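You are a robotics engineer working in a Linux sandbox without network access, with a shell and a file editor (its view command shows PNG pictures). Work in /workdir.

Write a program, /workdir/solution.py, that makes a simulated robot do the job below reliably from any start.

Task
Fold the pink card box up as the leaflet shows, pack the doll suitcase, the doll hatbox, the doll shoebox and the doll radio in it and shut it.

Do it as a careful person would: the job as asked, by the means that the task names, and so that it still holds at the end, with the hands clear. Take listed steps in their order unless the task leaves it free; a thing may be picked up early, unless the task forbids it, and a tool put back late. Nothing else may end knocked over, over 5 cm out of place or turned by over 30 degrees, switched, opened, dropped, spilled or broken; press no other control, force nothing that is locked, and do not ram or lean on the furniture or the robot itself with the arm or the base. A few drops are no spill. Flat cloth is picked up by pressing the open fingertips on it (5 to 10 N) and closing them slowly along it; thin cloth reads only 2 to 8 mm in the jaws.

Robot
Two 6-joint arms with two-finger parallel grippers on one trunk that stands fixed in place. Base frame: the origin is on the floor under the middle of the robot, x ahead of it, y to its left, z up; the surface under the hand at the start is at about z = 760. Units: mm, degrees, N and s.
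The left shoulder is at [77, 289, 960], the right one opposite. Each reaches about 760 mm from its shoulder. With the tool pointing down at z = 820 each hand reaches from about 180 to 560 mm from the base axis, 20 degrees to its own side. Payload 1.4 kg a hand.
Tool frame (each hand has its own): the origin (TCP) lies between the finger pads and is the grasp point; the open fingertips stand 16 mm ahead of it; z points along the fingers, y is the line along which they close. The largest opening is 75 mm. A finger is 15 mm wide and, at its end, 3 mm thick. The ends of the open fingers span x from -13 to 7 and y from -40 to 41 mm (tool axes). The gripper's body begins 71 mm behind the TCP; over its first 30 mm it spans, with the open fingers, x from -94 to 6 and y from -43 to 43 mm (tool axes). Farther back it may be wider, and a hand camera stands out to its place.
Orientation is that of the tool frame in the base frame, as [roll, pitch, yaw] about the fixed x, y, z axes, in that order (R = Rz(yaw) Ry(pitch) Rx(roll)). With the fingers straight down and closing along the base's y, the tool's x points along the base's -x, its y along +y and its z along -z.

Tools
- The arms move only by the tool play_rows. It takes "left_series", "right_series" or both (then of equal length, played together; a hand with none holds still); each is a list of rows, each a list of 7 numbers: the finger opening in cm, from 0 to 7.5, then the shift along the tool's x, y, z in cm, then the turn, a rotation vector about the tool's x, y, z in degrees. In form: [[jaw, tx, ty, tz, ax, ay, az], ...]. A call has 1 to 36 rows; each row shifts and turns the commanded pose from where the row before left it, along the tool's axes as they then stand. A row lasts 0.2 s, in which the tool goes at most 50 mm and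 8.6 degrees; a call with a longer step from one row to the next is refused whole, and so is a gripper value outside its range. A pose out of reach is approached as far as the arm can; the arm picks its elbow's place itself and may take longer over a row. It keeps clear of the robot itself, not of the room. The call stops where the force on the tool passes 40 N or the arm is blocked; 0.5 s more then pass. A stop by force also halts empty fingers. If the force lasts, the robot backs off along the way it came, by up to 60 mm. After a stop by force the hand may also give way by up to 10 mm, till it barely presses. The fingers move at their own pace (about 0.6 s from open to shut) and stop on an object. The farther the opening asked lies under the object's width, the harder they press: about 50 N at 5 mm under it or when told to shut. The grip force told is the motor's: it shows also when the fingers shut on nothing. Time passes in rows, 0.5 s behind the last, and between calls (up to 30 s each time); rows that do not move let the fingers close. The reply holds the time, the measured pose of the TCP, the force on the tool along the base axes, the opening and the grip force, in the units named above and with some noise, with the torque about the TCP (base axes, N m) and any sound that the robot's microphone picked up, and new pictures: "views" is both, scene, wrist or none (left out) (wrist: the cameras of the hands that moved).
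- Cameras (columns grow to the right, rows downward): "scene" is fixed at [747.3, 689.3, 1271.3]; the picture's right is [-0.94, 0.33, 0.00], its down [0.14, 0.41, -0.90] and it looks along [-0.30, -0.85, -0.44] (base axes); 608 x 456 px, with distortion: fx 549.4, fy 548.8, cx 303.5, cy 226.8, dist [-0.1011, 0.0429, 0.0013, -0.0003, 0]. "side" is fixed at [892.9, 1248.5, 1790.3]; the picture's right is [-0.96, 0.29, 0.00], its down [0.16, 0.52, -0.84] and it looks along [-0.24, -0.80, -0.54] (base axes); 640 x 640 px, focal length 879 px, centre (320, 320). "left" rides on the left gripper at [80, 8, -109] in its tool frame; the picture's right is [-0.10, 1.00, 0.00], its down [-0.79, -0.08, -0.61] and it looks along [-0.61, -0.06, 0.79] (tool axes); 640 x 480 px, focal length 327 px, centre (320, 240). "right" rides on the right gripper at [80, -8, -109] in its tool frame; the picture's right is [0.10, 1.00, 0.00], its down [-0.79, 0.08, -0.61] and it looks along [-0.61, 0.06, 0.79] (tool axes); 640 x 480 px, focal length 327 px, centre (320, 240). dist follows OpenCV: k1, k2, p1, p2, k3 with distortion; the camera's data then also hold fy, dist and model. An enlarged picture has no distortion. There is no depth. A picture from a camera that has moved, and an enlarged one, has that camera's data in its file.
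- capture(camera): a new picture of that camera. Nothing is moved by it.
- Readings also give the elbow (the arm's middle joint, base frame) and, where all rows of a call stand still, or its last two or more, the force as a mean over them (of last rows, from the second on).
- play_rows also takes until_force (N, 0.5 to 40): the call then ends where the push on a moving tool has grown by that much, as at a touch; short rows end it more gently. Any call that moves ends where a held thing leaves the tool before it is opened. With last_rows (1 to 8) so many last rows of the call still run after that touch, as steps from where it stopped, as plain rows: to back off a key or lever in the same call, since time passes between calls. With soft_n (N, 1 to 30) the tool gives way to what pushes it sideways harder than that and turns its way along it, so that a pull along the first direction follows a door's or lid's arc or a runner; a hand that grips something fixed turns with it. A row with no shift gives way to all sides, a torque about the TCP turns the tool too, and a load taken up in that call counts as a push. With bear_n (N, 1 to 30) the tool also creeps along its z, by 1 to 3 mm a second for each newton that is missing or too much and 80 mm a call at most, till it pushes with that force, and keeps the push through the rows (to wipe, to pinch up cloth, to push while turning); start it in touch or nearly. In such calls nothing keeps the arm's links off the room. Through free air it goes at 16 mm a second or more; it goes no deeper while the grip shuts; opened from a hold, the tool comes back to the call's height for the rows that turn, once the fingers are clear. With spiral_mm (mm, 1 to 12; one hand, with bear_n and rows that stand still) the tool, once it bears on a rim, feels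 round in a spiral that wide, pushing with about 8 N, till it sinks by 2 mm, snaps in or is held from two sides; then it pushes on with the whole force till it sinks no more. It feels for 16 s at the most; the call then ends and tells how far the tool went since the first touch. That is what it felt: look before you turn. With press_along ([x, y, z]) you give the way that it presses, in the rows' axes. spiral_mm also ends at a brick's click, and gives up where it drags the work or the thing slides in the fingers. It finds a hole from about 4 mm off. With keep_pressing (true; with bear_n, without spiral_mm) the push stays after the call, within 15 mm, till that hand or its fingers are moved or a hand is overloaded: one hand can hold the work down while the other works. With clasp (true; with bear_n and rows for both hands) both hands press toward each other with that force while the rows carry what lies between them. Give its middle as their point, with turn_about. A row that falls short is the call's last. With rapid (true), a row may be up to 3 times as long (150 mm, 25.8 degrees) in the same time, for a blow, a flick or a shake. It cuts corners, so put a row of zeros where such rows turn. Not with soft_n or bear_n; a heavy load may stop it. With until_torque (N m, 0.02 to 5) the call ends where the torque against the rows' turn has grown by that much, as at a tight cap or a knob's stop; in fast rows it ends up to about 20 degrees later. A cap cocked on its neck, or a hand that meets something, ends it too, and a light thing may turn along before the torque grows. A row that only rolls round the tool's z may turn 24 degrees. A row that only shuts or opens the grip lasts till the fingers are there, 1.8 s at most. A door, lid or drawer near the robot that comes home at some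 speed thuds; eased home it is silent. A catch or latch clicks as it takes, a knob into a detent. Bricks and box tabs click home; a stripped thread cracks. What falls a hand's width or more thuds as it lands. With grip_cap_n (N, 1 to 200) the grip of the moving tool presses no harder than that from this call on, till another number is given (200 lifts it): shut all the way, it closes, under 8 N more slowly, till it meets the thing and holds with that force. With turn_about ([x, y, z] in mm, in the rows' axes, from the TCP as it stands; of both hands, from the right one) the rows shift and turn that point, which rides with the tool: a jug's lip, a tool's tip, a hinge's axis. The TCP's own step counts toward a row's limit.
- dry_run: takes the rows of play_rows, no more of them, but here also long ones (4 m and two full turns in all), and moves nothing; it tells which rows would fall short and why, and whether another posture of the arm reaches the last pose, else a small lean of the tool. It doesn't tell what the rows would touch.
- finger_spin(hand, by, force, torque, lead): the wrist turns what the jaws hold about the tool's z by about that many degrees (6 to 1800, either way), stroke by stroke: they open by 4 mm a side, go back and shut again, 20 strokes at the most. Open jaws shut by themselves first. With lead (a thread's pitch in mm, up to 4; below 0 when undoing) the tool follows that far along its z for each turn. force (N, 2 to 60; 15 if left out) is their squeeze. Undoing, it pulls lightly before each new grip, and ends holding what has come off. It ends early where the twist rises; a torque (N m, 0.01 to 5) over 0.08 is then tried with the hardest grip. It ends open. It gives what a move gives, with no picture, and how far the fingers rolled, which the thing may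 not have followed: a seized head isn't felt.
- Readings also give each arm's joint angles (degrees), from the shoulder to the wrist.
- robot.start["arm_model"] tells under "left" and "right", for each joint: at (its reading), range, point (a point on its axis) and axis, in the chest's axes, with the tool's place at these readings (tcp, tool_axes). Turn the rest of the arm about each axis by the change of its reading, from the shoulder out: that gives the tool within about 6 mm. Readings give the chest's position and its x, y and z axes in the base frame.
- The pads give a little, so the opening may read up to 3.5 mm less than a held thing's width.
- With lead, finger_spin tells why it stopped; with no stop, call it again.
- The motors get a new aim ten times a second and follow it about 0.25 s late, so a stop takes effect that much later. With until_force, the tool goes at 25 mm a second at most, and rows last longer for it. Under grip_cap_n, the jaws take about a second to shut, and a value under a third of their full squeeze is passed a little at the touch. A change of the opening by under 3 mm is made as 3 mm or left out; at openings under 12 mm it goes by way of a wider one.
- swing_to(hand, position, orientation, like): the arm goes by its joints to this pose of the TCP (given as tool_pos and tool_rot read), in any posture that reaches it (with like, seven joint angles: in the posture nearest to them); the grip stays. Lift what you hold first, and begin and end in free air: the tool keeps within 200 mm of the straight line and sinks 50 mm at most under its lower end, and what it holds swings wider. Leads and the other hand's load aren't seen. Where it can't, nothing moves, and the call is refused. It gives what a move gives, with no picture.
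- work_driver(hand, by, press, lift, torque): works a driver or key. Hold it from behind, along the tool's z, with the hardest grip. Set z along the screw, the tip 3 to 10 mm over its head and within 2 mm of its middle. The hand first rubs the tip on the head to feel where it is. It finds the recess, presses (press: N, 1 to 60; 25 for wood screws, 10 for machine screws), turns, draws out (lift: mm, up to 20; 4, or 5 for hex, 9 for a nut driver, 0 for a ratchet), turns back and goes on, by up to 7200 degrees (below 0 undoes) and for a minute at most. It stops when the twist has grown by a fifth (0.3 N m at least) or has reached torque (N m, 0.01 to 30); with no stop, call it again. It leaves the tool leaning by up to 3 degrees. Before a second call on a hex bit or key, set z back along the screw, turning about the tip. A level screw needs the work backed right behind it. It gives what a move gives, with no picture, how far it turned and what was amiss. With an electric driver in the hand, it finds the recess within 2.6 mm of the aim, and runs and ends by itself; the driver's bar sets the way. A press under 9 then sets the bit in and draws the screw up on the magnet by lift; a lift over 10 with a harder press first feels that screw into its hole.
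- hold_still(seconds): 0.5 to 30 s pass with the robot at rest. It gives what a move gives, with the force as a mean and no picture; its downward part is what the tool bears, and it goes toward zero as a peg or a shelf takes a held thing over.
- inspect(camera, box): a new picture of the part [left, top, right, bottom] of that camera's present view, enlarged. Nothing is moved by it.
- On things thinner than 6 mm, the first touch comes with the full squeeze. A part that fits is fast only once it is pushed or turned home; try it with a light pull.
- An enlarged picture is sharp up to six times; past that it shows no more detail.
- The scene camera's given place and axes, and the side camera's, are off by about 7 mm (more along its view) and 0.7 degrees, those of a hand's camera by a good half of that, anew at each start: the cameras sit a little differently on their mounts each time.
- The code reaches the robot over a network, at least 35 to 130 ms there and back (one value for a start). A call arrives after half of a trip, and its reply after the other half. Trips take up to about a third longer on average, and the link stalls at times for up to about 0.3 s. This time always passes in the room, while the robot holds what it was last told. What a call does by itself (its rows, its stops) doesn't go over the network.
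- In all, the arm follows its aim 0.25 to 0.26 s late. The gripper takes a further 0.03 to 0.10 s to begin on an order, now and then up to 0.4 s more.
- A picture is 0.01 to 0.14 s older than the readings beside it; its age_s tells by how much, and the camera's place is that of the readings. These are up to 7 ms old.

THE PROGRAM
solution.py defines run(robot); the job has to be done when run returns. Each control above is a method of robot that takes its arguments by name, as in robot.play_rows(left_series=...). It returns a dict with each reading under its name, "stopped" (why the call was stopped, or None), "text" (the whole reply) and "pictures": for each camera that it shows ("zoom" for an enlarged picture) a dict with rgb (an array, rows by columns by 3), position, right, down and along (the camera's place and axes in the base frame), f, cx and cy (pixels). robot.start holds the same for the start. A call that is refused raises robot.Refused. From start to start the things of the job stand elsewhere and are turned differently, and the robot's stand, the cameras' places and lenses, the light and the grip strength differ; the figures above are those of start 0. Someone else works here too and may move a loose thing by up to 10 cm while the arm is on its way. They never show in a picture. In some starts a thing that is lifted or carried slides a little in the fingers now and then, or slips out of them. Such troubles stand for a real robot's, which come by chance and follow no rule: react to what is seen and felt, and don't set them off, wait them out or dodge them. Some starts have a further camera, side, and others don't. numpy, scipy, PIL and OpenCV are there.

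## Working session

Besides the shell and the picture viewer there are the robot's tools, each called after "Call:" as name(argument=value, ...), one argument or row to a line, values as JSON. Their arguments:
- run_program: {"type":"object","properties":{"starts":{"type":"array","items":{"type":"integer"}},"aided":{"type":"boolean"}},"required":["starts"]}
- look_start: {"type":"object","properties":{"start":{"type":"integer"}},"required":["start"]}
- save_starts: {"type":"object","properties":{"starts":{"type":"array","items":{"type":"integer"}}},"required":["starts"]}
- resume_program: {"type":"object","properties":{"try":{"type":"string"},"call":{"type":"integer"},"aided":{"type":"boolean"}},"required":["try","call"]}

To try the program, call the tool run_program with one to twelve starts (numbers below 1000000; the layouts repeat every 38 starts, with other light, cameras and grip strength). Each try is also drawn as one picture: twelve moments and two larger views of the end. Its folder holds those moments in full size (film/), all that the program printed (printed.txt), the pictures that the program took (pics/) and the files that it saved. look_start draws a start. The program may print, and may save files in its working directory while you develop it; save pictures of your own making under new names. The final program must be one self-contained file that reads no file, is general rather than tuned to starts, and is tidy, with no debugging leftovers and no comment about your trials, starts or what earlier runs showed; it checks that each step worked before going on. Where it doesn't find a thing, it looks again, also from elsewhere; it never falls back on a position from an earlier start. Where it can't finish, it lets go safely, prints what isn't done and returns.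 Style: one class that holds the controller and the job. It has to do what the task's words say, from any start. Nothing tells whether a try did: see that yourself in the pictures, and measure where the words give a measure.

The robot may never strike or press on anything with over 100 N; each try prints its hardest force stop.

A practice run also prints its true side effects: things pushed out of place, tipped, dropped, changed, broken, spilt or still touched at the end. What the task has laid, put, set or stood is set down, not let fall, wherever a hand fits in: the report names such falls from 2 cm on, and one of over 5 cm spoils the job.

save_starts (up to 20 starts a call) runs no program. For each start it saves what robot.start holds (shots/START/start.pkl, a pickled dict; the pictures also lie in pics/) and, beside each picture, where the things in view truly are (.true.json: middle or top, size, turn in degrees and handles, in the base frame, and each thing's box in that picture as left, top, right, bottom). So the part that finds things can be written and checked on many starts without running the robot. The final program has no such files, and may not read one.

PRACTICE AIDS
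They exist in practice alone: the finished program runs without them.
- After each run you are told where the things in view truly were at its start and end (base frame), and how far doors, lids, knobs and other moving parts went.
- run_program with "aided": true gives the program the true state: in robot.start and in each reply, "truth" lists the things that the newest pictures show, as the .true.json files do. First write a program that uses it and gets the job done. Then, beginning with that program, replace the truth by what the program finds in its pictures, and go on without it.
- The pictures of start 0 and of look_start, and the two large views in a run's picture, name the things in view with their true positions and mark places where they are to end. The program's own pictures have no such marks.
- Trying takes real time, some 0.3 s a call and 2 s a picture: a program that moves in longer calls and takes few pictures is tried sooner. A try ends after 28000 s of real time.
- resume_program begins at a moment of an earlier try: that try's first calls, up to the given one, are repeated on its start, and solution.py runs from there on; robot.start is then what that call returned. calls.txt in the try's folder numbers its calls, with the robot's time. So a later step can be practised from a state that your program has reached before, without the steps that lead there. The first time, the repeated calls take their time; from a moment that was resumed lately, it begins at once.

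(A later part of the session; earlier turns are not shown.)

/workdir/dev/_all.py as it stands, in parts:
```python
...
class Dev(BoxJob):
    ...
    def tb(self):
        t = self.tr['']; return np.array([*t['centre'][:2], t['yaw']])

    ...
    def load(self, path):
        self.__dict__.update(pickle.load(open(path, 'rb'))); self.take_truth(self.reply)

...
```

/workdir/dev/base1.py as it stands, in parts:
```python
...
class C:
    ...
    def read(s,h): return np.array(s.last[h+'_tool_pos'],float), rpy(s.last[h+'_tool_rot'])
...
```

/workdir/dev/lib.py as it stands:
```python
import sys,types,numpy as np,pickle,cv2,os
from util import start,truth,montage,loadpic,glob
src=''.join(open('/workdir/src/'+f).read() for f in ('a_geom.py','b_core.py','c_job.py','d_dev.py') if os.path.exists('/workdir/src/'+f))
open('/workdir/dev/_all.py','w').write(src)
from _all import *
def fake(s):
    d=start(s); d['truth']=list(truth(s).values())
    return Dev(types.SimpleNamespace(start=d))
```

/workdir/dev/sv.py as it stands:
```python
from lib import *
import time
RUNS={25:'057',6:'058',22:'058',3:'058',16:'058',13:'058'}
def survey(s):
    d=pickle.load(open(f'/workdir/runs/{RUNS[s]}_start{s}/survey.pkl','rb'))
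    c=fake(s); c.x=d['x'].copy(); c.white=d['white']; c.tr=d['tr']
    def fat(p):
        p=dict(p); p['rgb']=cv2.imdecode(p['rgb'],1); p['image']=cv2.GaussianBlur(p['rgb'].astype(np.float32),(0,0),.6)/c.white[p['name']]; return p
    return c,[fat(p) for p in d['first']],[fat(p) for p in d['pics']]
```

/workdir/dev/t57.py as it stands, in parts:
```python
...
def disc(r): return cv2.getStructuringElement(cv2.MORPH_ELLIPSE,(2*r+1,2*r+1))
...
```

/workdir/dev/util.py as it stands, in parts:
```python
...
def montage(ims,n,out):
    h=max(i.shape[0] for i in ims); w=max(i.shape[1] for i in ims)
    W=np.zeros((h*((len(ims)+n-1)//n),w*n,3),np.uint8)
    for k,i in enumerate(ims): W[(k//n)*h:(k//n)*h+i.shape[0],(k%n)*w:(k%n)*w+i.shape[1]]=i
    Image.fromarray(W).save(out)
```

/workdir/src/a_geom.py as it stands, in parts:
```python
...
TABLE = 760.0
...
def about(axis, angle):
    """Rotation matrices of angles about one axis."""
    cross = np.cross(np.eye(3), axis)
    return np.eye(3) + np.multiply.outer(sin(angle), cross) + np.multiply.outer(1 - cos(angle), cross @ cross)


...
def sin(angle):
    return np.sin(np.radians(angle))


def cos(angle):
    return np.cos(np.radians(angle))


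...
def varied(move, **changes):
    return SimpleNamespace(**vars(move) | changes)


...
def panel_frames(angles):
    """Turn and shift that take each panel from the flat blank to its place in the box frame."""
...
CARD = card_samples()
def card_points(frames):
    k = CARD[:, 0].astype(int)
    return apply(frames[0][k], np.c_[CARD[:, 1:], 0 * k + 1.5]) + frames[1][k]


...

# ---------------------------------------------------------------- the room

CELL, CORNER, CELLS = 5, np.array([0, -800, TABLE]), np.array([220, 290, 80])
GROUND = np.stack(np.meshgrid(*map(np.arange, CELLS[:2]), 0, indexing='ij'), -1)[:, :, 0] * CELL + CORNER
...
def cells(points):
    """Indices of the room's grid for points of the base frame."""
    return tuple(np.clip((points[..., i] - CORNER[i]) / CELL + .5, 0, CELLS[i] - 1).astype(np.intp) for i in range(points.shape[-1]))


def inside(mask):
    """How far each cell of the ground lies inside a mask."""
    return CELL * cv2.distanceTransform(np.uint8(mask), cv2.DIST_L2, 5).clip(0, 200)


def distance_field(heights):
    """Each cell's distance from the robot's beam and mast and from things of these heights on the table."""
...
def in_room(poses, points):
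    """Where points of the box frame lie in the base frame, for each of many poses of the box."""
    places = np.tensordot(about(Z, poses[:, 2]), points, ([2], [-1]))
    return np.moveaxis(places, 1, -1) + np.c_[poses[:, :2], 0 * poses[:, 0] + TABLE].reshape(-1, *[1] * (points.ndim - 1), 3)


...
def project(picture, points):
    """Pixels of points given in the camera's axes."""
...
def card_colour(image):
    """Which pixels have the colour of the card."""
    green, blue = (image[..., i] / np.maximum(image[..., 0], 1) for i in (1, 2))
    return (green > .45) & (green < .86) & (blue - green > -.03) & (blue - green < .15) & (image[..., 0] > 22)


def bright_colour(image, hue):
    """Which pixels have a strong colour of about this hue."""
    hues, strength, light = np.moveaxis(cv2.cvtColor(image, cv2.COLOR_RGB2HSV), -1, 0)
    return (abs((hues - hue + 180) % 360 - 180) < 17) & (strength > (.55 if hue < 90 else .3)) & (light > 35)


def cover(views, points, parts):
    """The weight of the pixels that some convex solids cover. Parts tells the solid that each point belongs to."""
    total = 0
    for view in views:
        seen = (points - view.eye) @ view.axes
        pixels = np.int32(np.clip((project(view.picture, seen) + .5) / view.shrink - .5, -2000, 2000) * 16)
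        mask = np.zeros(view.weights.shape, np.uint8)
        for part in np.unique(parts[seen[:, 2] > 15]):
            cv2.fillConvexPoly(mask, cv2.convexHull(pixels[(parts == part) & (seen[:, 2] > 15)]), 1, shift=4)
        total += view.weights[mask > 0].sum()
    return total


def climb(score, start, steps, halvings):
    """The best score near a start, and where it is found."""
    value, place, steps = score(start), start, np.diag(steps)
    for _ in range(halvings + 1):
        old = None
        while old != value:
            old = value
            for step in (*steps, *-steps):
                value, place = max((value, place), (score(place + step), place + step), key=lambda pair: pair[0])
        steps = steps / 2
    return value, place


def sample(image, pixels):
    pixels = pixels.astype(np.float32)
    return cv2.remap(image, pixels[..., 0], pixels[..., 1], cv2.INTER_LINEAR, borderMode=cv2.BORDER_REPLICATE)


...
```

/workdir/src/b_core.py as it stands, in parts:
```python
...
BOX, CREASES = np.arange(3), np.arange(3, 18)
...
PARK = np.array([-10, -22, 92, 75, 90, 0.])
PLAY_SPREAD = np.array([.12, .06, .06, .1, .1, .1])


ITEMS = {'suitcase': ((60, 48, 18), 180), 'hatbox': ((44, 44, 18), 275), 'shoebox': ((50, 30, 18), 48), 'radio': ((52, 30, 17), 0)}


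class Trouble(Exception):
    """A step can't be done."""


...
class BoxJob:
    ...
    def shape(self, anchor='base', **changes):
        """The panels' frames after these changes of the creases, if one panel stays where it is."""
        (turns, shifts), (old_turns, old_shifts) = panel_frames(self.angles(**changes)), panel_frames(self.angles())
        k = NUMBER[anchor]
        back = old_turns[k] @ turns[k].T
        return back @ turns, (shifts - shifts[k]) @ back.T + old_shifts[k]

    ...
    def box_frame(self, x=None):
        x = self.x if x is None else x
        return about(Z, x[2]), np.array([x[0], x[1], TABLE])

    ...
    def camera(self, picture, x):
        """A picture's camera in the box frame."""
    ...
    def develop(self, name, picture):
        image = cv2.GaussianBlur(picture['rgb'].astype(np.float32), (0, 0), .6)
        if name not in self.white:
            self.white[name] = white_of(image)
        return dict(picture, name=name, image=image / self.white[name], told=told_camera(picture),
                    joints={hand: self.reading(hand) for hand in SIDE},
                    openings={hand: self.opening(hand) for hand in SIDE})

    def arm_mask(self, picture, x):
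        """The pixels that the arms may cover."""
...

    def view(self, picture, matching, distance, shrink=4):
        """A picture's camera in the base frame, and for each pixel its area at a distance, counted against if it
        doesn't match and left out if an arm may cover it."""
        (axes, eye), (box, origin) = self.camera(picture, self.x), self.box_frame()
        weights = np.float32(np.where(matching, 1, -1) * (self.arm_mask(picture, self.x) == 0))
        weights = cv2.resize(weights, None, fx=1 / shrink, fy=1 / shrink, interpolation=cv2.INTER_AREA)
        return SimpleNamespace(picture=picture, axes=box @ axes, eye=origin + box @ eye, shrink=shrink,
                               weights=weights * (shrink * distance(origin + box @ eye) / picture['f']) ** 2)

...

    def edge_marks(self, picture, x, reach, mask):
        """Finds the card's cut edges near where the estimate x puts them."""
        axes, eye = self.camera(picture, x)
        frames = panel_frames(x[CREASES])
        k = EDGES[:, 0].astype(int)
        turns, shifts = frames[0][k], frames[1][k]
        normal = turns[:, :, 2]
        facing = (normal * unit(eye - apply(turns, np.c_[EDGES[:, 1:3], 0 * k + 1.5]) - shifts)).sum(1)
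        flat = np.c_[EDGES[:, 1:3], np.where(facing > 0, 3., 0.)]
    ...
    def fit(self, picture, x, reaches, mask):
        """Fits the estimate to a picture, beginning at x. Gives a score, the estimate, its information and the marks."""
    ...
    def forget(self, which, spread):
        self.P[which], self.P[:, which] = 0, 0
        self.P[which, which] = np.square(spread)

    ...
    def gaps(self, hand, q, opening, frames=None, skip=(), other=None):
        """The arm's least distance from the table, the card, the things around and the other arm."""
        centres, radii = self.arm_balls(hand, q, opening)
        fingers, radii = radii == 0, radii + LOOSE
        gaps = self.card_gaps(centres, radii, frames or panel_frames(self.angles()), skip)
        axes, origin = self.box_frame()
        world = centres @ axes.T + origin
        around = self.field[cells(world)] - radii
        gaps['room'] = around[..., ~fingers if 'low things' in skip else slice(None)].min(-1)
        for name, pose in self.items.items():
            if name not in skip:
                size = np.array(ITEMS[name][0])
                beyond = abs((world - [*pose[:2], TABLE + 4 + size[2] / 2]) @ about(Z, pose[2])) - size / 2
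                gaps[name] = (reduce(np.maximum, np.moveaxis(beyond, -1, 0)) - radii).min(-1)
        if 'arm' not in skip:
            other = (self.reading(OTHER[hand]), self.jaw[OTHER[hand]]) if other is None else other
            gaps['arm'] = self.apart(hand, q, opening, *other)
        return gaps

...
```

View /workdir/m1.png

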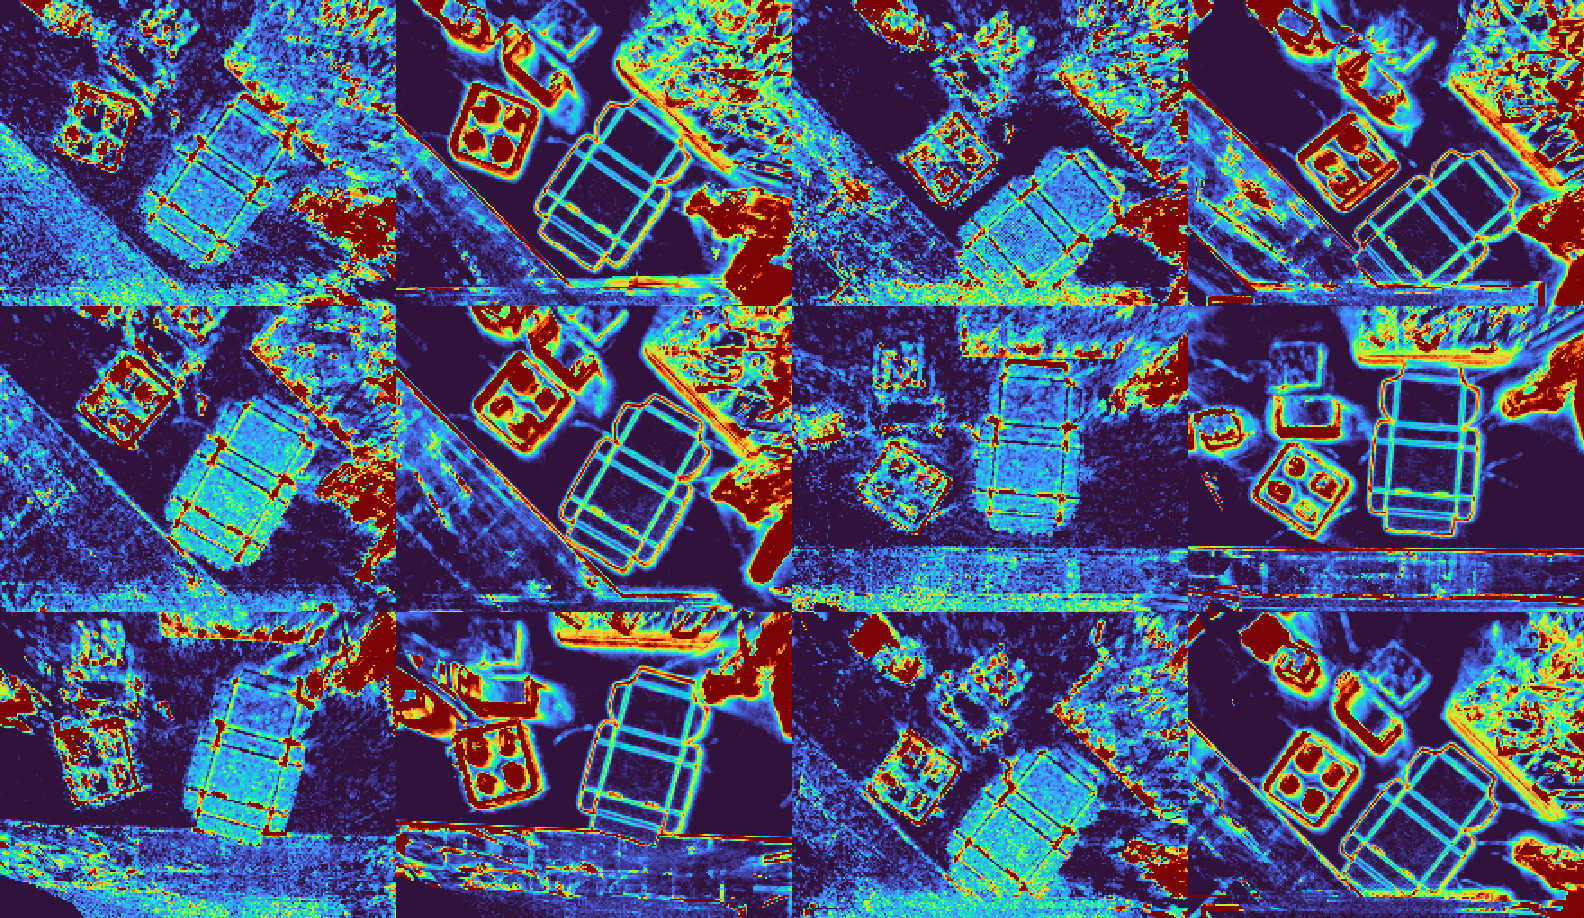

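```bash
cd /workdir/src; cp b_core.py ../dev/b_core_old1.py; cp c_job.py ../dev/c_job_old9.py; python - <<'E'
s=open('a_geom.py').read()
a=s.index("def cover(views"); b=s.index("def climb(")
s=s[:a]+'''def disc(radius):
    return cv2.getStructuringElement(cv2.MORPH_ELLIPSE, (2 * radius + 1, 2 * radius + 1))


def grown(mask, *radii):
    """A mask or an image, widened by each of these radii in turn (below zero: narrowed)."""
    mask = np.float32(mask)
    for radius in radii:
        mask = (cv2.dilate if radius > 0 else cv2.erode)(mask, disc(abs(radius)))
    return mask


def lookup(view, image, points):
    """An image of a view's size, sampled where a grid of points of the base frame shows. Zero out of sight."""
    seen = (points - view.eye) @ view.axes
    pixels = np.where(seen[..., 2:] > 40, project(view.picture, seen), -9)
    return sample(cv2.copyMakeBorder(np.float32(image), 1, 1, 1, 1, cv2.BORDER_CONSTANT), pixels + 1)


def silhouette(view, points, parts, shrink=1):
    """The pixels that some convex solids cover. Parts tells the solid that each point belongs to."""
    seen = (points - view.eye) @ view.axes
    pixels = np.int32(np.clip((project(view.picture, seen) + .5) / shrink - .5, -2000, 2000) * 16)
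    mask = np.zeros(np.array(view.free.shape) // shrink, np.uint8)
    for part in np.unique(parts[seen[:, 2] > 15]):
        cv2.fillConvexPoly(mask, cv2.convexHull(pixels[(parts == part) & (seen[:, 2] > 15)]), 1, shift=4)
    return mask > 0


def weighed(view, matching, place, shrink):
    """A view in which each pixel weighs as much as its area at a place, and counts against if it doesn't match."""
    size = np.array(view.free.shape[::-1]) // shrink
    weights = np.float32(np.where(matching, 1, -1) * view.free)[:size[1] * shrink, :size[0] * shrink]
    area = (shrink * np.linalg.norm(view.eye - place) / view.picture['f']) ** 2
    return varied(view, shrink=shrink, weights=area * cv2.resize(weights, size.tolist(), interpolation=cv2.INTER_AREA))


def cover(views, points, parts):
    return sum(view.weights[silhouette(view, points, parts, view.shrink)].sum() for view in views)


def matches(views, masks):
    """For each cell of the ground, the share of the views that show it in their masks, a little above the table."""
    seen, matching = np.moveaxis(sum(lookup(view, np.dstack([view.free, view.free & mask]), GROUND + 10 * Z)
                                     for view, mask in zip(views, masks)), -1, 0)
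    return matching / (seen + .5)


'''+s[b:]
s=s.replace('''# ---------------------------------------------------------------- the room
''','''# ---------------------------------------------------------------- the things to pack

# name: size, hue, and the middle of its place in the box
ITEMS = {'suitcase': ((60, 48, 18), 180), 'hatbox': ((44, 44, 18), 275), 'shoebox': ((50, 30, 18), 48), 'radio': ((52, 30, 17), 0)}


def item_points(name, pose):
    """The corners of an item in the base frame. A pose is x, y, yaw and the height of the foot over the table."""
    size, angles = np.array(ITEMS[name][0]), np.arange(0, 360, 20)
    outline = np.c_[cos(angles), sin(angles)] if name == 'hatbox' else np.array(list(product((-1, 1), repeat=2)))
    points = np.array([[*corner, z] for corner in outline / 2 for z in (0, 1)]) * size
    return in_room(pose[None], points)[0] + pose[3] * Z


# ---------------------------------------------------------------- the room
''')
open('a_geom.py','w').write(s)

s=open('b_core.py').read()
a=s.index("\nITEMS = {"); b=s.index("class Trouble")
s=s[:a]+"\n"+s[b:]
s=s.replace("[.12, .06, .06, .1, .1, .1])\n\n\n\n","[.12, .06, .06, .1, .1, .1])\n\n\n")
a=s.index("    def view(self, picture"); b=s.index("    def edge_marks")
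s=s[:a]+'''    def view(self, picture):
        """A picture with its camera in the base frame and the pixels that the arms leave free."""
        (axes, eye), (box, origin) = self.camera(picture, self.x), self.box_frame()
        return SimpleNamespace(picture=picture, image=picture['image'], axes=box @ axes, eye=origin + box @ eye,
                               free=self.arm_mask(picture, self.x) == 0)

    def card_cover(self, views, pose, angles):
        return cover(views, in_room(np.array([pose]), card_points(panel_frames(angles)))[0], CARD[:, 0])

    def find_box(self, pictures):
        """Finds the box anywhere on the table, and gives the area of card that bears this out."""
        views = [self.view(picture) for picture in pictures]
        masks = [card_colour(view.image) for view in views]
        votes = ndimage.gaussian_filter(matches(views, masks) ** 2, 12)
        spot, angles = GROUND[np.unravel_index(votes.argmax(), votes.shape)], self.angles()
        views = [weighed(view, mask, spot, 4) for view, mask in zip(views, masks)]
        starts = [np.r_[(spot - about(Z, yaw) @ card_points(self.shape()).mean(0))[:2], yaw] for yaw in range(0, 360, 30)]
        fits = [climb(lambda pose: self.card_cover(views, pose, angles), start, [24, 24, 12], 1) for start in starts]
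        fits = [climb(lambda pose: self.card_cover(views, pose, angles), pose, [6, 6, 3], 2)
                for _, pose in sorted(fits, key=lambda fit: -fit[0])[:5]]
        area, self.x[BOX] = max(fits, key=lambda fit: fit[0])
        self.forget(BOX, [15, 15, 2])
        return area

    def find_items(self, pictures):
        """Finds each item by its colour and size. Things that lie together are preferred."""
        views, scores = [self.view(picture) for picture in pictures], {}
        for name, (_, hue) in ITEMS.items():
            votes = matches(views, [grown(bright_colour(view.image, hue), 3, -3) > 0 for view in views])
            scores[name] = ndimage.gaussian_filter(votes, 2) - 2 * ndimage.gaussian_filter(votes, 9)
        company = sum(grown(score.clip(0), 28) for score in scores.values())
        for name, score in scores.items():
            spot = GROUND[np.unravel_index((score * company).argmax(), score.shape)]
            self.fit_item(name, views, np.r_[spot[:2], 0, 4])

    def fit_item(self, name, views, pose, reach=45):
        """Fits an item's outline to its colour near a pose, and tells whether it is there."""
        middle, shown, area = np.r_[pose[:2], TABLE + pose[3] + 9], [], 0
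        around = middle + reach * np.array([[cos(a), sin(a), z] for a in range(0, 360, 30) for z in (-.3, .3)])
        for view in views:
            near = silhouette(view, around, np.zeros(len(around)))
            coloured = grown(bright_colour(view.image, ITEMS[name][1]) & near, -1, 1) > 0
            blobs = cv2.findContours(np.uint8(grown(coloured, 6)), cv2.RETR_EXTERNAL, cv2.CHAIN_APPROX_SIMPLE)[0]
            if blobs:
                coloured &= cv2.fillPoly(np.zeros(near.shape, np.uint8), [max(blobs, key=cv2.contourArea)], 1) > 0
                filled = cv2.fillConvexPoly(np.zeros(near.shape, np.uint8), cv2.convexHull(np.int32(np.argwhere(coloured)[:, ::-1])), 1)
                shown.append(weighed(view, filled > 0, middle, 1))
                area = max(area, shown[-1].weights.clip(0).sum())
                spot = np.argwhere(filled).mean(0)[::-1]
        if area < 500:
            return False

        def score(place):
            return cover(shown, item_points(name, np.r_[place, pose[3]]), np.zeros(len(item_points(name, pose))))

        start = max((np.r_[pose[:2] + step, 0] for step in product(np.arange(25 - reach, reach - 24, 20), repeat=2)), key=score)
        fits = [climb(score, start + yaw * Z, [8, 8, 16], 4) for yaw in (pose[2], pose[2] + 60, pose[2] - 60)]
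        value, place = max(fits, key=lambda fit: fit[0])
        self.items[name] = np.r_[place, pose[3]]
        return value > .5 * area

    def map_room(self, pictures):
        """Finds the bare table top around the flat blank, and how high the things on it may reach."""
        views, blank = [self.view(picture) for picture in pictures], in_room(self.x[None, BOX], card_points(self.shape()))[0]
        layers, marks = [], []
        for view in views:
            light = np.log(cv2.GaussianBlur(view.image, (0, 0), .8) + 25)
            card = grown(grown(silhouette(view, blank, CARD[:, 0]), 3) * card_colour(view.image), 4)
            busy = (np.linalg.norm(grown(light, 1) - grown(light, -1), axis=2) > .13) | (np.ptp(light, axis=2) > .22)
            layers.append(np.dstack([view.free, view.free * grown(busy & view.free & (card == 0), 9, -9, 2)]))
            grey = light.mean(2)
            wires = grown(grey - cv2.medianBlur(cv2.medianBlur(grey, 5), 5), 2)
            mark = lookup(view, np.dstack([view.free, grown(grey, 2) - grown(grey, -2), wires]), GROUND + 2 * Z)
            mark = np.ma.array(mark, mask=np.repeat(mark[..., :1] < .99, 3, 2))
            marks.append(mark - np.percentile(mark.compressed().reshape(-1, 3), 30, axis=0))
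        heights, solid = 0, True
        for z in range(0, 280, 10):
            count = cv2.GaussianBlur(sum(lookup(view, layer, GROUND + z * Z) for view, layer in zip(views, layers)), (0, 0), 1)
            solid = solid & (count[..., 1] > .7 * count[..., 0] - .3)
            heights = np.where(solid, 1.1 * z + 22, heights)
        card = np.zeros(heights.shape)
        card[cells(blank[:, :2])] = 1
        card = grown(card, 4, -4)
        heights = grown(heights * (card == 0), 4, -4) * grown(heights > 0, 4, -6, 2) * (card == 0)
        items = np.min([np.linalg.norm(GROUND[..., :2] - pose[:2], axis=-1) for pose in self.items.values()], 0)
        self.field = distance_field(np.minimum(heights, 12 + 4 * np.maximum(items - 80, 0)))
        _, edges, wires = np.moveaxis(np.ma.median(np.ma.array(marks), 0).filled(1), -1, 0)
        marked = (grown(ndimage.gaussian_filter(edges, .7) > .02, -1, 1) > 0) | (edges > .07) | (ndimage.gaussian_filter(wires, .7) > .005)
        patches = ndimage.label(grown(~marked & (grown(card, 3) == 0), -2, 2))[0]
        beside = in_room(self.x[None, BOX], np.array([(x, y, 0) for x in (-180, 180) for y in range(-40, 260, 10)], float))[0]
        bare = np.isin(patches, patches[cells(beside[:, :2])]) & (patches > 0)
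        self.table = inside((bare | (grown(card, 5) > 0)) & (heights == 0))

'''+s[b:]
s=s.replace("""            beyond = abs((world - [*pose[:2], TABLE + 4 + size[2] / 2]) @ about(Z, pose[2])) - size / 2""","""            beyond = abs((world - [*pose[:2], TABLE + pose[3] + size[2] / 2]) @ about(Z, pose[2])) - size / 2""")
s=s.replace("""                spot = np.argwhere(filled).mean(0)[::-1]
""","")
s=s.replace("return dict(picture, name=name, image=image / self.white[name]","return dict(picture, name=name, image=np.float32(image / self.white[name])")
open('b_core.py','w').write(s)
E
cd ../dev; cat > t58.py <<'E'
from sv import *
def col(a,hi): return cv2.applyColorMap(np.uint8(np.clip(a/hi,0,1)*255),cv2.COLORMAP_TURBO)[...,::-1]
ims=[]
for s in RUNS:
    x,P,al,tr=pickle.load(open(f'/tmp/cal{s}.pkl','rb')); c=fake(s); c.x=x; t=time.time()
    for p in al: p['image']=np.float32(p['image'])
    c.find_items(al); t1=time.time()
    print(s,[(n,np.r_[p[:2]-tr['doll '+n]['centre'][:2]-(x[:2]-c.tb()[:2]),(p[2]-tr['doll '+n]['yaw']+90)%180-90].round(1).tolist()) for n,p in c.items.items()])
    c.map_room(al); print(t1-t,time.time()-t1)
    H=(c.field<=0).sum(2)*5; blank=in_room(x[None,BOX],card_points(c.shape()))[0]
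    pickle.dump((c.field,c.table,c.items),open(f'/tmp/map{s}.pkl','wb'))
    for im in (col(H,330),col(c.table,60)):
        im=im.copy(); im[cells(blank[:,:2])]=255
        ims.append(cv2.resize(im[190:20:-1,250:30:-1],None,fx=1.8,fy=1.8,interpolation=0))
montage(ims,4,'/workdir/m1.png')
E
python t58.py
```

```text
25 [('suitcase', [-2.6, 1.8, -3.0]), ('hatbox', [-4.1, 1.8, 45.0]), ('shoebox', [-0.1, 2.8, 4.0]), ('radio', [0.9, 0.8, 12.0])]
3.6199891567230225 2.4715471267700195
6 [('suitcase', [4.6, 0.5, 4.0]), ('hatbox', [1.1, -4.5, 60.0]), ('shoebox', [1.1, -3.5, 0.0]), ('radio', [-1.9, -1.5, -4.0])]
2.851832628250122 2.2511613368988037
22 [('suitcase', [5.1, 7.6, 1.0]), ('hatbox', [1.1, 1.1, 39.0]), ('shoebox', [-0.4, 0.6, 6.0]), ('radio', [3.1, -0.4, 10.0])]
2.796401262283325 2.286259412765503
3 [('suitcase', [1.8, 3.5, -4.0]), ('hatbox', [4.8, 2.5, -52.0]), ('shoebox', [3.8, 2.5, 3.0]), ('radio', [6.8, 4.0, 3.0])]
2.8221261501312256 2.406670331954956
16 [('suitcase', [24.7, 0.7, -3.0]), ('hatbox', [21.7, 4.2, -18.0]), ('shoebox', [19.7, -1.8, -7.0]), ('radio', [19.7, 1.7, 1.0])]
3.024672269821167 2.424018144607544
13 [('suitcase', [-1.2, -1.5, 0.0]), ('hatbox', [1.8, 1.5, 54.0]), ('shoebox', [1.8, 0.5, 5.0]), ('radio', [2.3, -2.5, 2.0])]
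3.395516872406006 2.53173565864563
```

View /workdir/m1.png

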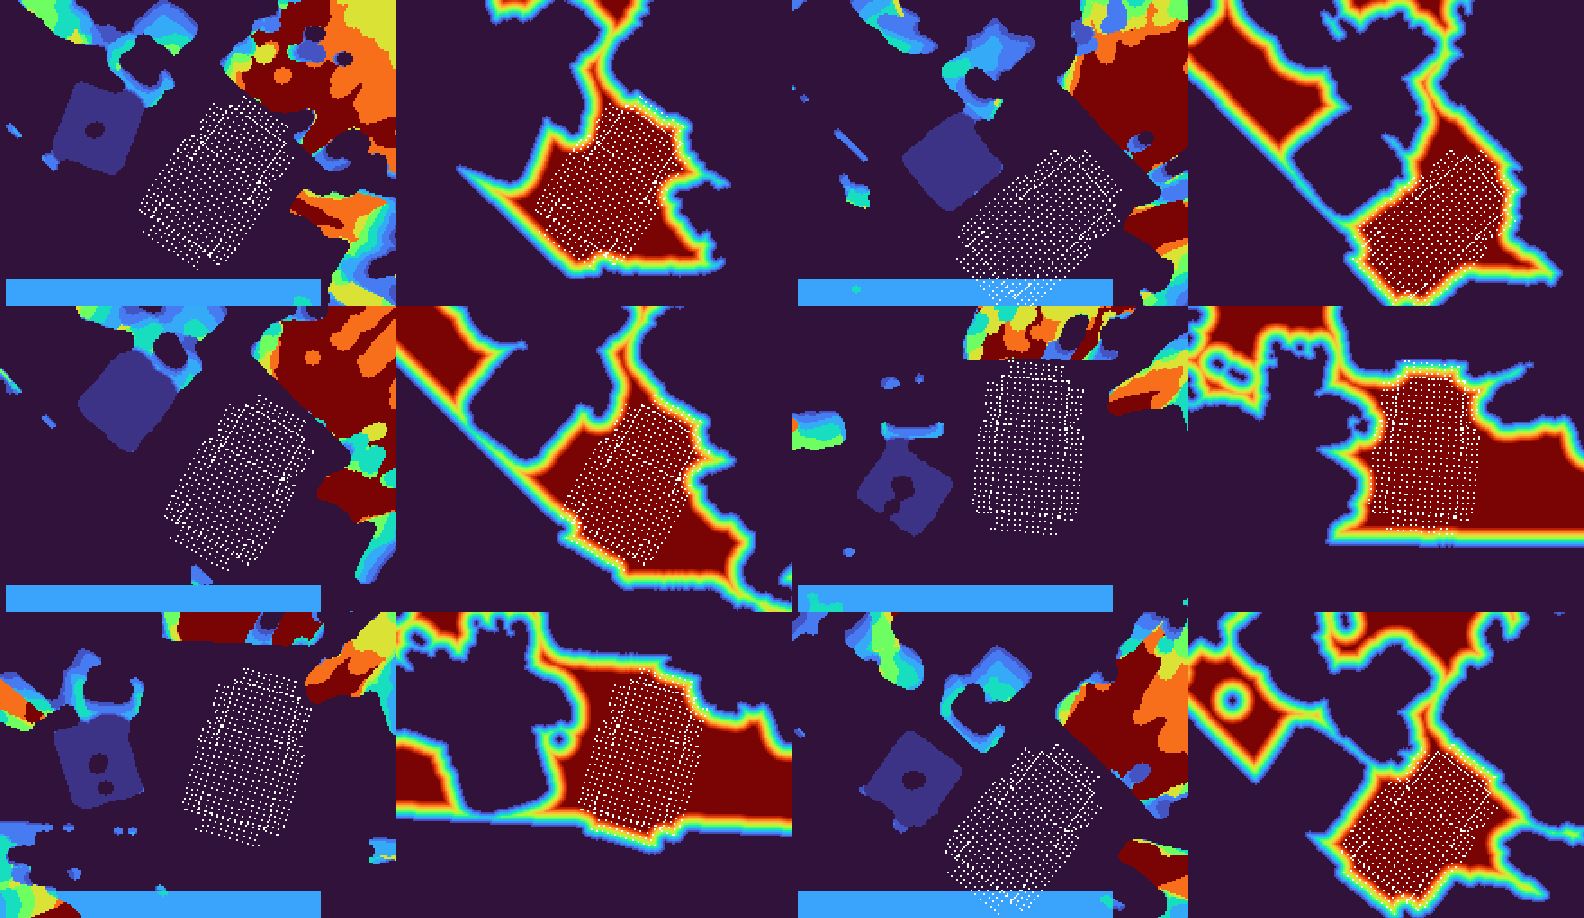

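```bash
cd /workdir; cd dev; cat > t59.py <<'E'
from sv import *
ims=[]
for s in (3,13):
    x,P,al,tr=pickle.load(open(f'/tmp/cal{s}.pkl','rb')); c=fake(s); c.x=x
    for n in ITEMS:
        pt=np.array(tr['doll '+n]['centre']); best=[]
        for p in al:
            seen=(pt-p['eye'])@p['axes']; u=project(p,seen)
            if p['name']!='scene' and 40<u[0]<600 and 40<u[1]<260: best.append((seen[2],u,p))
        for d,u,p in sorted(best,key=lambda b:b[0])[:2]:
            ims.append(cv2.resize(p['rgb'][int(u[1])-36:int(u[1])+36,int(u[0])-36:int(u[0])+36],(200,200),interpolation=cv2.INTER_CUBIC))
    print({k:v for k,v in tr['doll suitcase'].items()})
montage(ims,8,'/workdir/m1.png')
E
python t59.py
```

```text
{'name': 'doll suitcase', 'centre': [458.0, 75.0, 773.0], 'size': [60.0, 48.0, 18.0], 'yaw': 60.0, 'tilt': 0, 'foot_top_z': [764.0, 782.0]}
{'name': 'doll suitcase', 'centre': [543.0, 121.0, 773.0], 'size': [60.0, 48.0, 18.0], 'yaw': 148.0, 'tilt': 0, 'foot_top_z': [764.0, 782.0]}
```

View /workdir/m1.png

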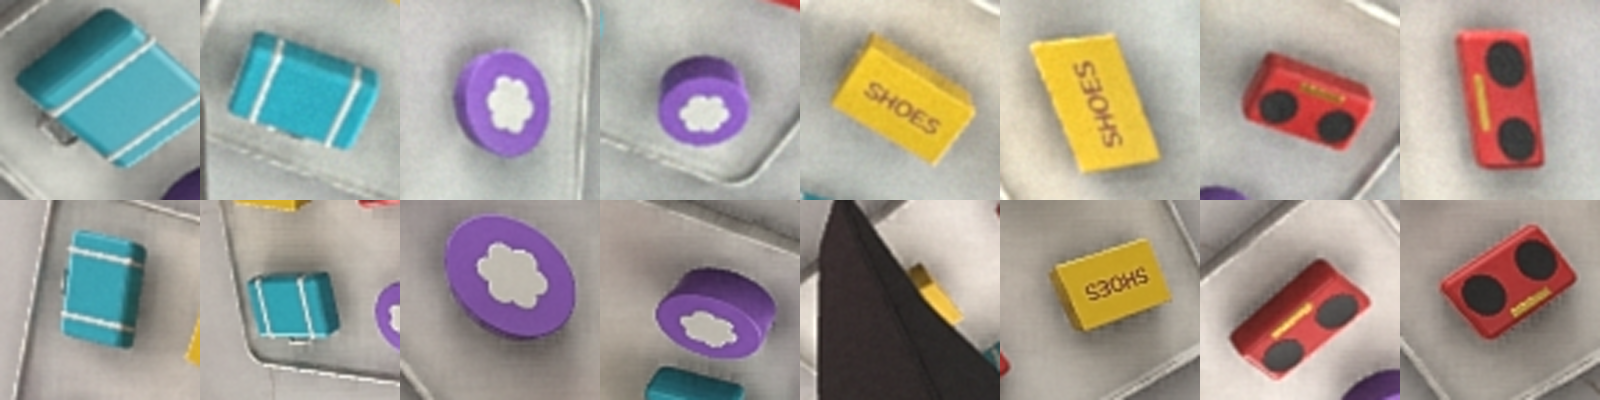

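```bash
cd /workdir; cut -c1-190 runs/044_start25/printed.txt | tail -32; cut -c1-190 runs/045_start25/printed.txt; cat src/e17.py src/e14.py | head -60
```

```text
   arranged left q [ 49.   21.8 131.3   8.3  63.8 -74.3] lean 29 at [ -34.5 -185.4   18.4] hold (array([ 2.6, 33.2,  3. ]), 20) 16s
131 l roll_front tip [ -27.3 -182.2    5.1] err [ 0.4  0.4 -0.3] F [-0.5  0.7  0.4] w 0.0 front=8 back=1 sideR=90 sideL=92 earR=92 earL=92 rearR=93 rearL=94 box [ 397. -120. -126.] t=411/19
132   key 0 tip [ -28.7 -173.6    7.7] err [-1.   3.1  2.4] F [ 0.3 -8.8  0.6] w 0.0   t=412/21
133   key 1 tip [ -27.5 -165.3   34.3] err [0.2 3.6 2.9] F [-0.6 -5.1 -0.4] w 0.0 front=19 top=2 inner=2  t=414/24
134   key 2 tip [ -27.1 -153.6   57. ] err [0.7 0.3 1.6] F [ 0.3 -2.7 -1.1] w 0.0 front=31 top=6 inner=5  t=416/27
135   key 3 tip [ -27.6 -140.    71. ] err [ 0.2 -7.1 -0.3] F [ 0.2 -6.2  0.2] w 0.0 front=39 top=9 inner=8  t=417/30
136   key 4 tip [ -26.8 -110.9   88.9] err [ 0.9 -3.4  8.1] F [-0.4 -5.3  2.9] w 0.0 front=57 top=11 inner=10  t=419/33
137   key 5 tip [-26.2 -75.1  87. ] err [1.6 4.6 4.3] F [ 0.9 -4.  -0.4] w 0.0 front=84 top=7 inner=6  t=420/36
138 l steer tip [-27.5 -57.9  84.4] err [ 0.2  3.7 -1.1] F [-0.9 -8.2  1.2] w 0.0 front=91 top=14 inner=11  t=422/38
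      share 0.8539351636477994
139 l steer tip [-26.5 -59.8  78. ] err [1.2 2.6 1.9] F [1. 1. 4.] w 24.3 top=29 inner=14 earR=96 earL=96  t=423/40
      share 0.829831312068617
140 l steer tip [-27.3 -60.9  64.9] err [0.4 5.  2.3] F [0.2 0.3 3.4] w 49.1 top=48 earR=97 earL=97  t=424/43
      share 0.8423111629160143
141 l steer tip [-26.3 -60.8  50.5] err [1.4 4.3 1.6] F [0.1 0.4 4.8] w 58.0 top=66 inner=13  t=425/45
      share 0.8897697482398429
142 l steer tip [-28.  -58.3  36. ] err [-0.2  3.8 -2.2] F [ 0.9 -0.1  3.9] w 51.5 front=89 top=92 inner=11 earR=93 earL=93  t=427/47
      share 0.8325033335416798
143 down tip [-29.5 -56.8   5.8] err [-1.8 -0.8 -2.7] F [-0.5 -3.8  5.8] w 32.0 top=97 inner=54 earR=90 earL=90  t=430/52
144 l roll_front tip [-27.5 -55.9   7.2] err [ 0.2  0.1 -6.2] F [ 0.6  3.9 -3.1] w 34.0 front=88 top=96 inner=52  t=431/56
145 clamp tip [-26.6 -60.3   7.8] err [ 1.1 -4.3 -5.6] F [0.1 2.1 0. ] w 22.9 front=90 top=84 inner=79  t=433/60
15.7
146 press 6 tip [-28.5 -62.9   5.6] err [-1.9 -2.6 -2.2] F [ 0.9 -2.   6.1] w 19.3 top=76 inner=92  t=434/63
147 press 12 tip [-28.3 -65.8   4.2] err [-1.8 -5.5 -3.6] F [ 0.3 -3.3 10.7] w 14.6 top=69 inner=104  t=435/65
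148 press 18 tip [-28.4 -69.2   2.5] err [-1.9 -8.9 -5.3] F [-0.1  0.4 17.2] w 9.4 top=72 inner=108  t=436/68
149 press 24 tip [-29.8 -70.7   0.5] err [ -3.3 -10.4  -7.4] F [-0.1 -0.2 21.8] w 9.2   t=437/70
151 open tip [-27.6 -73.7   6.2] err [ 2.2 -3.   5.7] F [ 0.1 -1.7  1.4] w 26.1 top=76 inner=103  t=440/78
152   key 0 tip [-24.4 -61.7   9.9] err [ 2.4 -1.   2.1] F [-0.3 -5.1  0.3] w 26.3   t=442/80
153   key 1 tip [-26.4 -60.4  75.1] err [ 0.5  0.3 -2.7] F [ 0.5 -0.9 -1.1] w 26.1 top=77 inner=102  t=445/84
   now 
saved state.pkl at call 155
156 l run tip [-19.5 -66.4  61.7] err [ 0.8  0.6 -3.5] F [-0.3  3.  -0.2] w 4.3 front=90 top=77 inner=102 back=1 sideR=90 sideL=92 earR=90 earL=90 rearR=93 rearL=94 box [ 397. -121. -126.] t
157 l run tip [-20.1 -64.6  56. ] err [0.3 2.3 0.8] F [-0.4 -2.4  1.3] w 4.3   t=450/84
   !! 158 ['heard: click, click']
158 l run tip [-26.  -65.4  50.1] err [-0.   1.6 -1.9] F [-0.5  1.8  5. ] w 4.3 top=81 inner=98  t=451/85
160 l run tip [-27.1 -65.9  49. ] err [-1.1  1.1 -3. ] F [0.1 0.8 8.9] w 4.3   t=452/88
162 l run tip [-27.4 -65.5  48.2] err [-1.4  1.5 -3.8] F [-0.7  1.8 14.2] w 4.3   t=454/90
164 l run tip [-27.8 -65.9  46.5] err [-1.8  1.1 -5.5] F [ 0.6  0.2 18. ] w 4.3 top=85 inner=94  t=455/92
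166 l run tip [-28.4 -68.1  43.4] err [-2.4 -1.1 -8.6] F [-0.1  1.7 22.8] w 4.3 top=89 inner=90  t=456/95
168 l run tip [-20.8 -66.5  81.2] err [-0.5  0.4 -4. ] F [-1.3  0.3 -0.4] w 4.3   t=460/100
   now 
saved state.pkl at call 169


def run(robot):
    c = Dev(robot); c.load('/workdir/runs/054_start25/ajar.pkl'); c.dev_blocks(); c.look()
    c.shut_lid(*c.arrange([c.lid_move()]))
    c.note(c.robot.hold_still(seconds=8)); c.see(); c.save()


def close(c):
    hand, move = c.arrange([c.lid_move()])
    c.follow(hand, move.places[1], move.axes[1], tip=move.tip, step=8)
    for k in range(2, 9):
        c.follow(hand, move.places[k], forces=move.forces[k], tip=move.tip, step=5)
        if k in (4, 7, 8): c.see()
    c.save('up.pkl')
    c.unpin(); c.see()
    for k in range(9, 12):
        c.follow(hand, move.places[k], forces=move.forces[k], tip=move.tip, step=5); c.see()
    c.follow(hand, move.places[-1], forces=-9 * Z, tip=move.tip); c.see()
    c.save('down.pkl')
    c.x[CREASES] = c.angles(back=90, lid=71)
    h2, m2 = c.arrange([c.flap_move()], hand)
    c.follow(h2, m2.places[1], m2.axes[1], tip=m2.tip, step=7); c.shoot(h2)
    c.follow(h2, m2.places[2], tip=m2.tip)
    for f in (1, 2, 3):
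        c.follow(h2, m2.places[2] + 5 * Y, forces=f * Y, tip=m2.tip); c.see()
    c.shoot(h2)
    c.follow(h2, m2.places[1], tip=m2.tip); c.see(); c.shoot(h2)
    c.save('in.pkl')
    top = m2.places[2] + 20 * Y
    c.follow(h2, [m2.places[0], top + 39 * Z], tip=m2.tip, step=8)
    for f in (0, 5, 10, 20):
        c.follow(h2, top - 9 * Z, forces=-f * Z, tip=m2.tip); c.see()
    c.follow(hand, move.places[-1] + 50 * Z, tip=move.tip); c.see()
    c.follow(h2, [top - 9 * Z, top + 50 * Z], tip=m2.tip); c.see()
    c.note(c.robot.hold_still(seconds=5)); c.see(); c.save()


def run(robot):
    c = Dev(robot); c.load('/workdir/runs/050_start25/state.pkl'); c.dev_blocks(); c.look()
    print(c.x[BOX], c.tb())
    S = lambda f, **after: [SimpleNamespace(moves=f, after=after)]
    c.make_room([S(lambda j: j.back_moves(), back=21), S(lambda j: [j.lid_move()], back=90, lid=71), S(lambda j: [j.flap_move()])]); c.save('placed.pkl')
    c.break_back(*c.arrange(c.back_moves())); c.see(); c.save('ajar.pkl')
    close(c)
```

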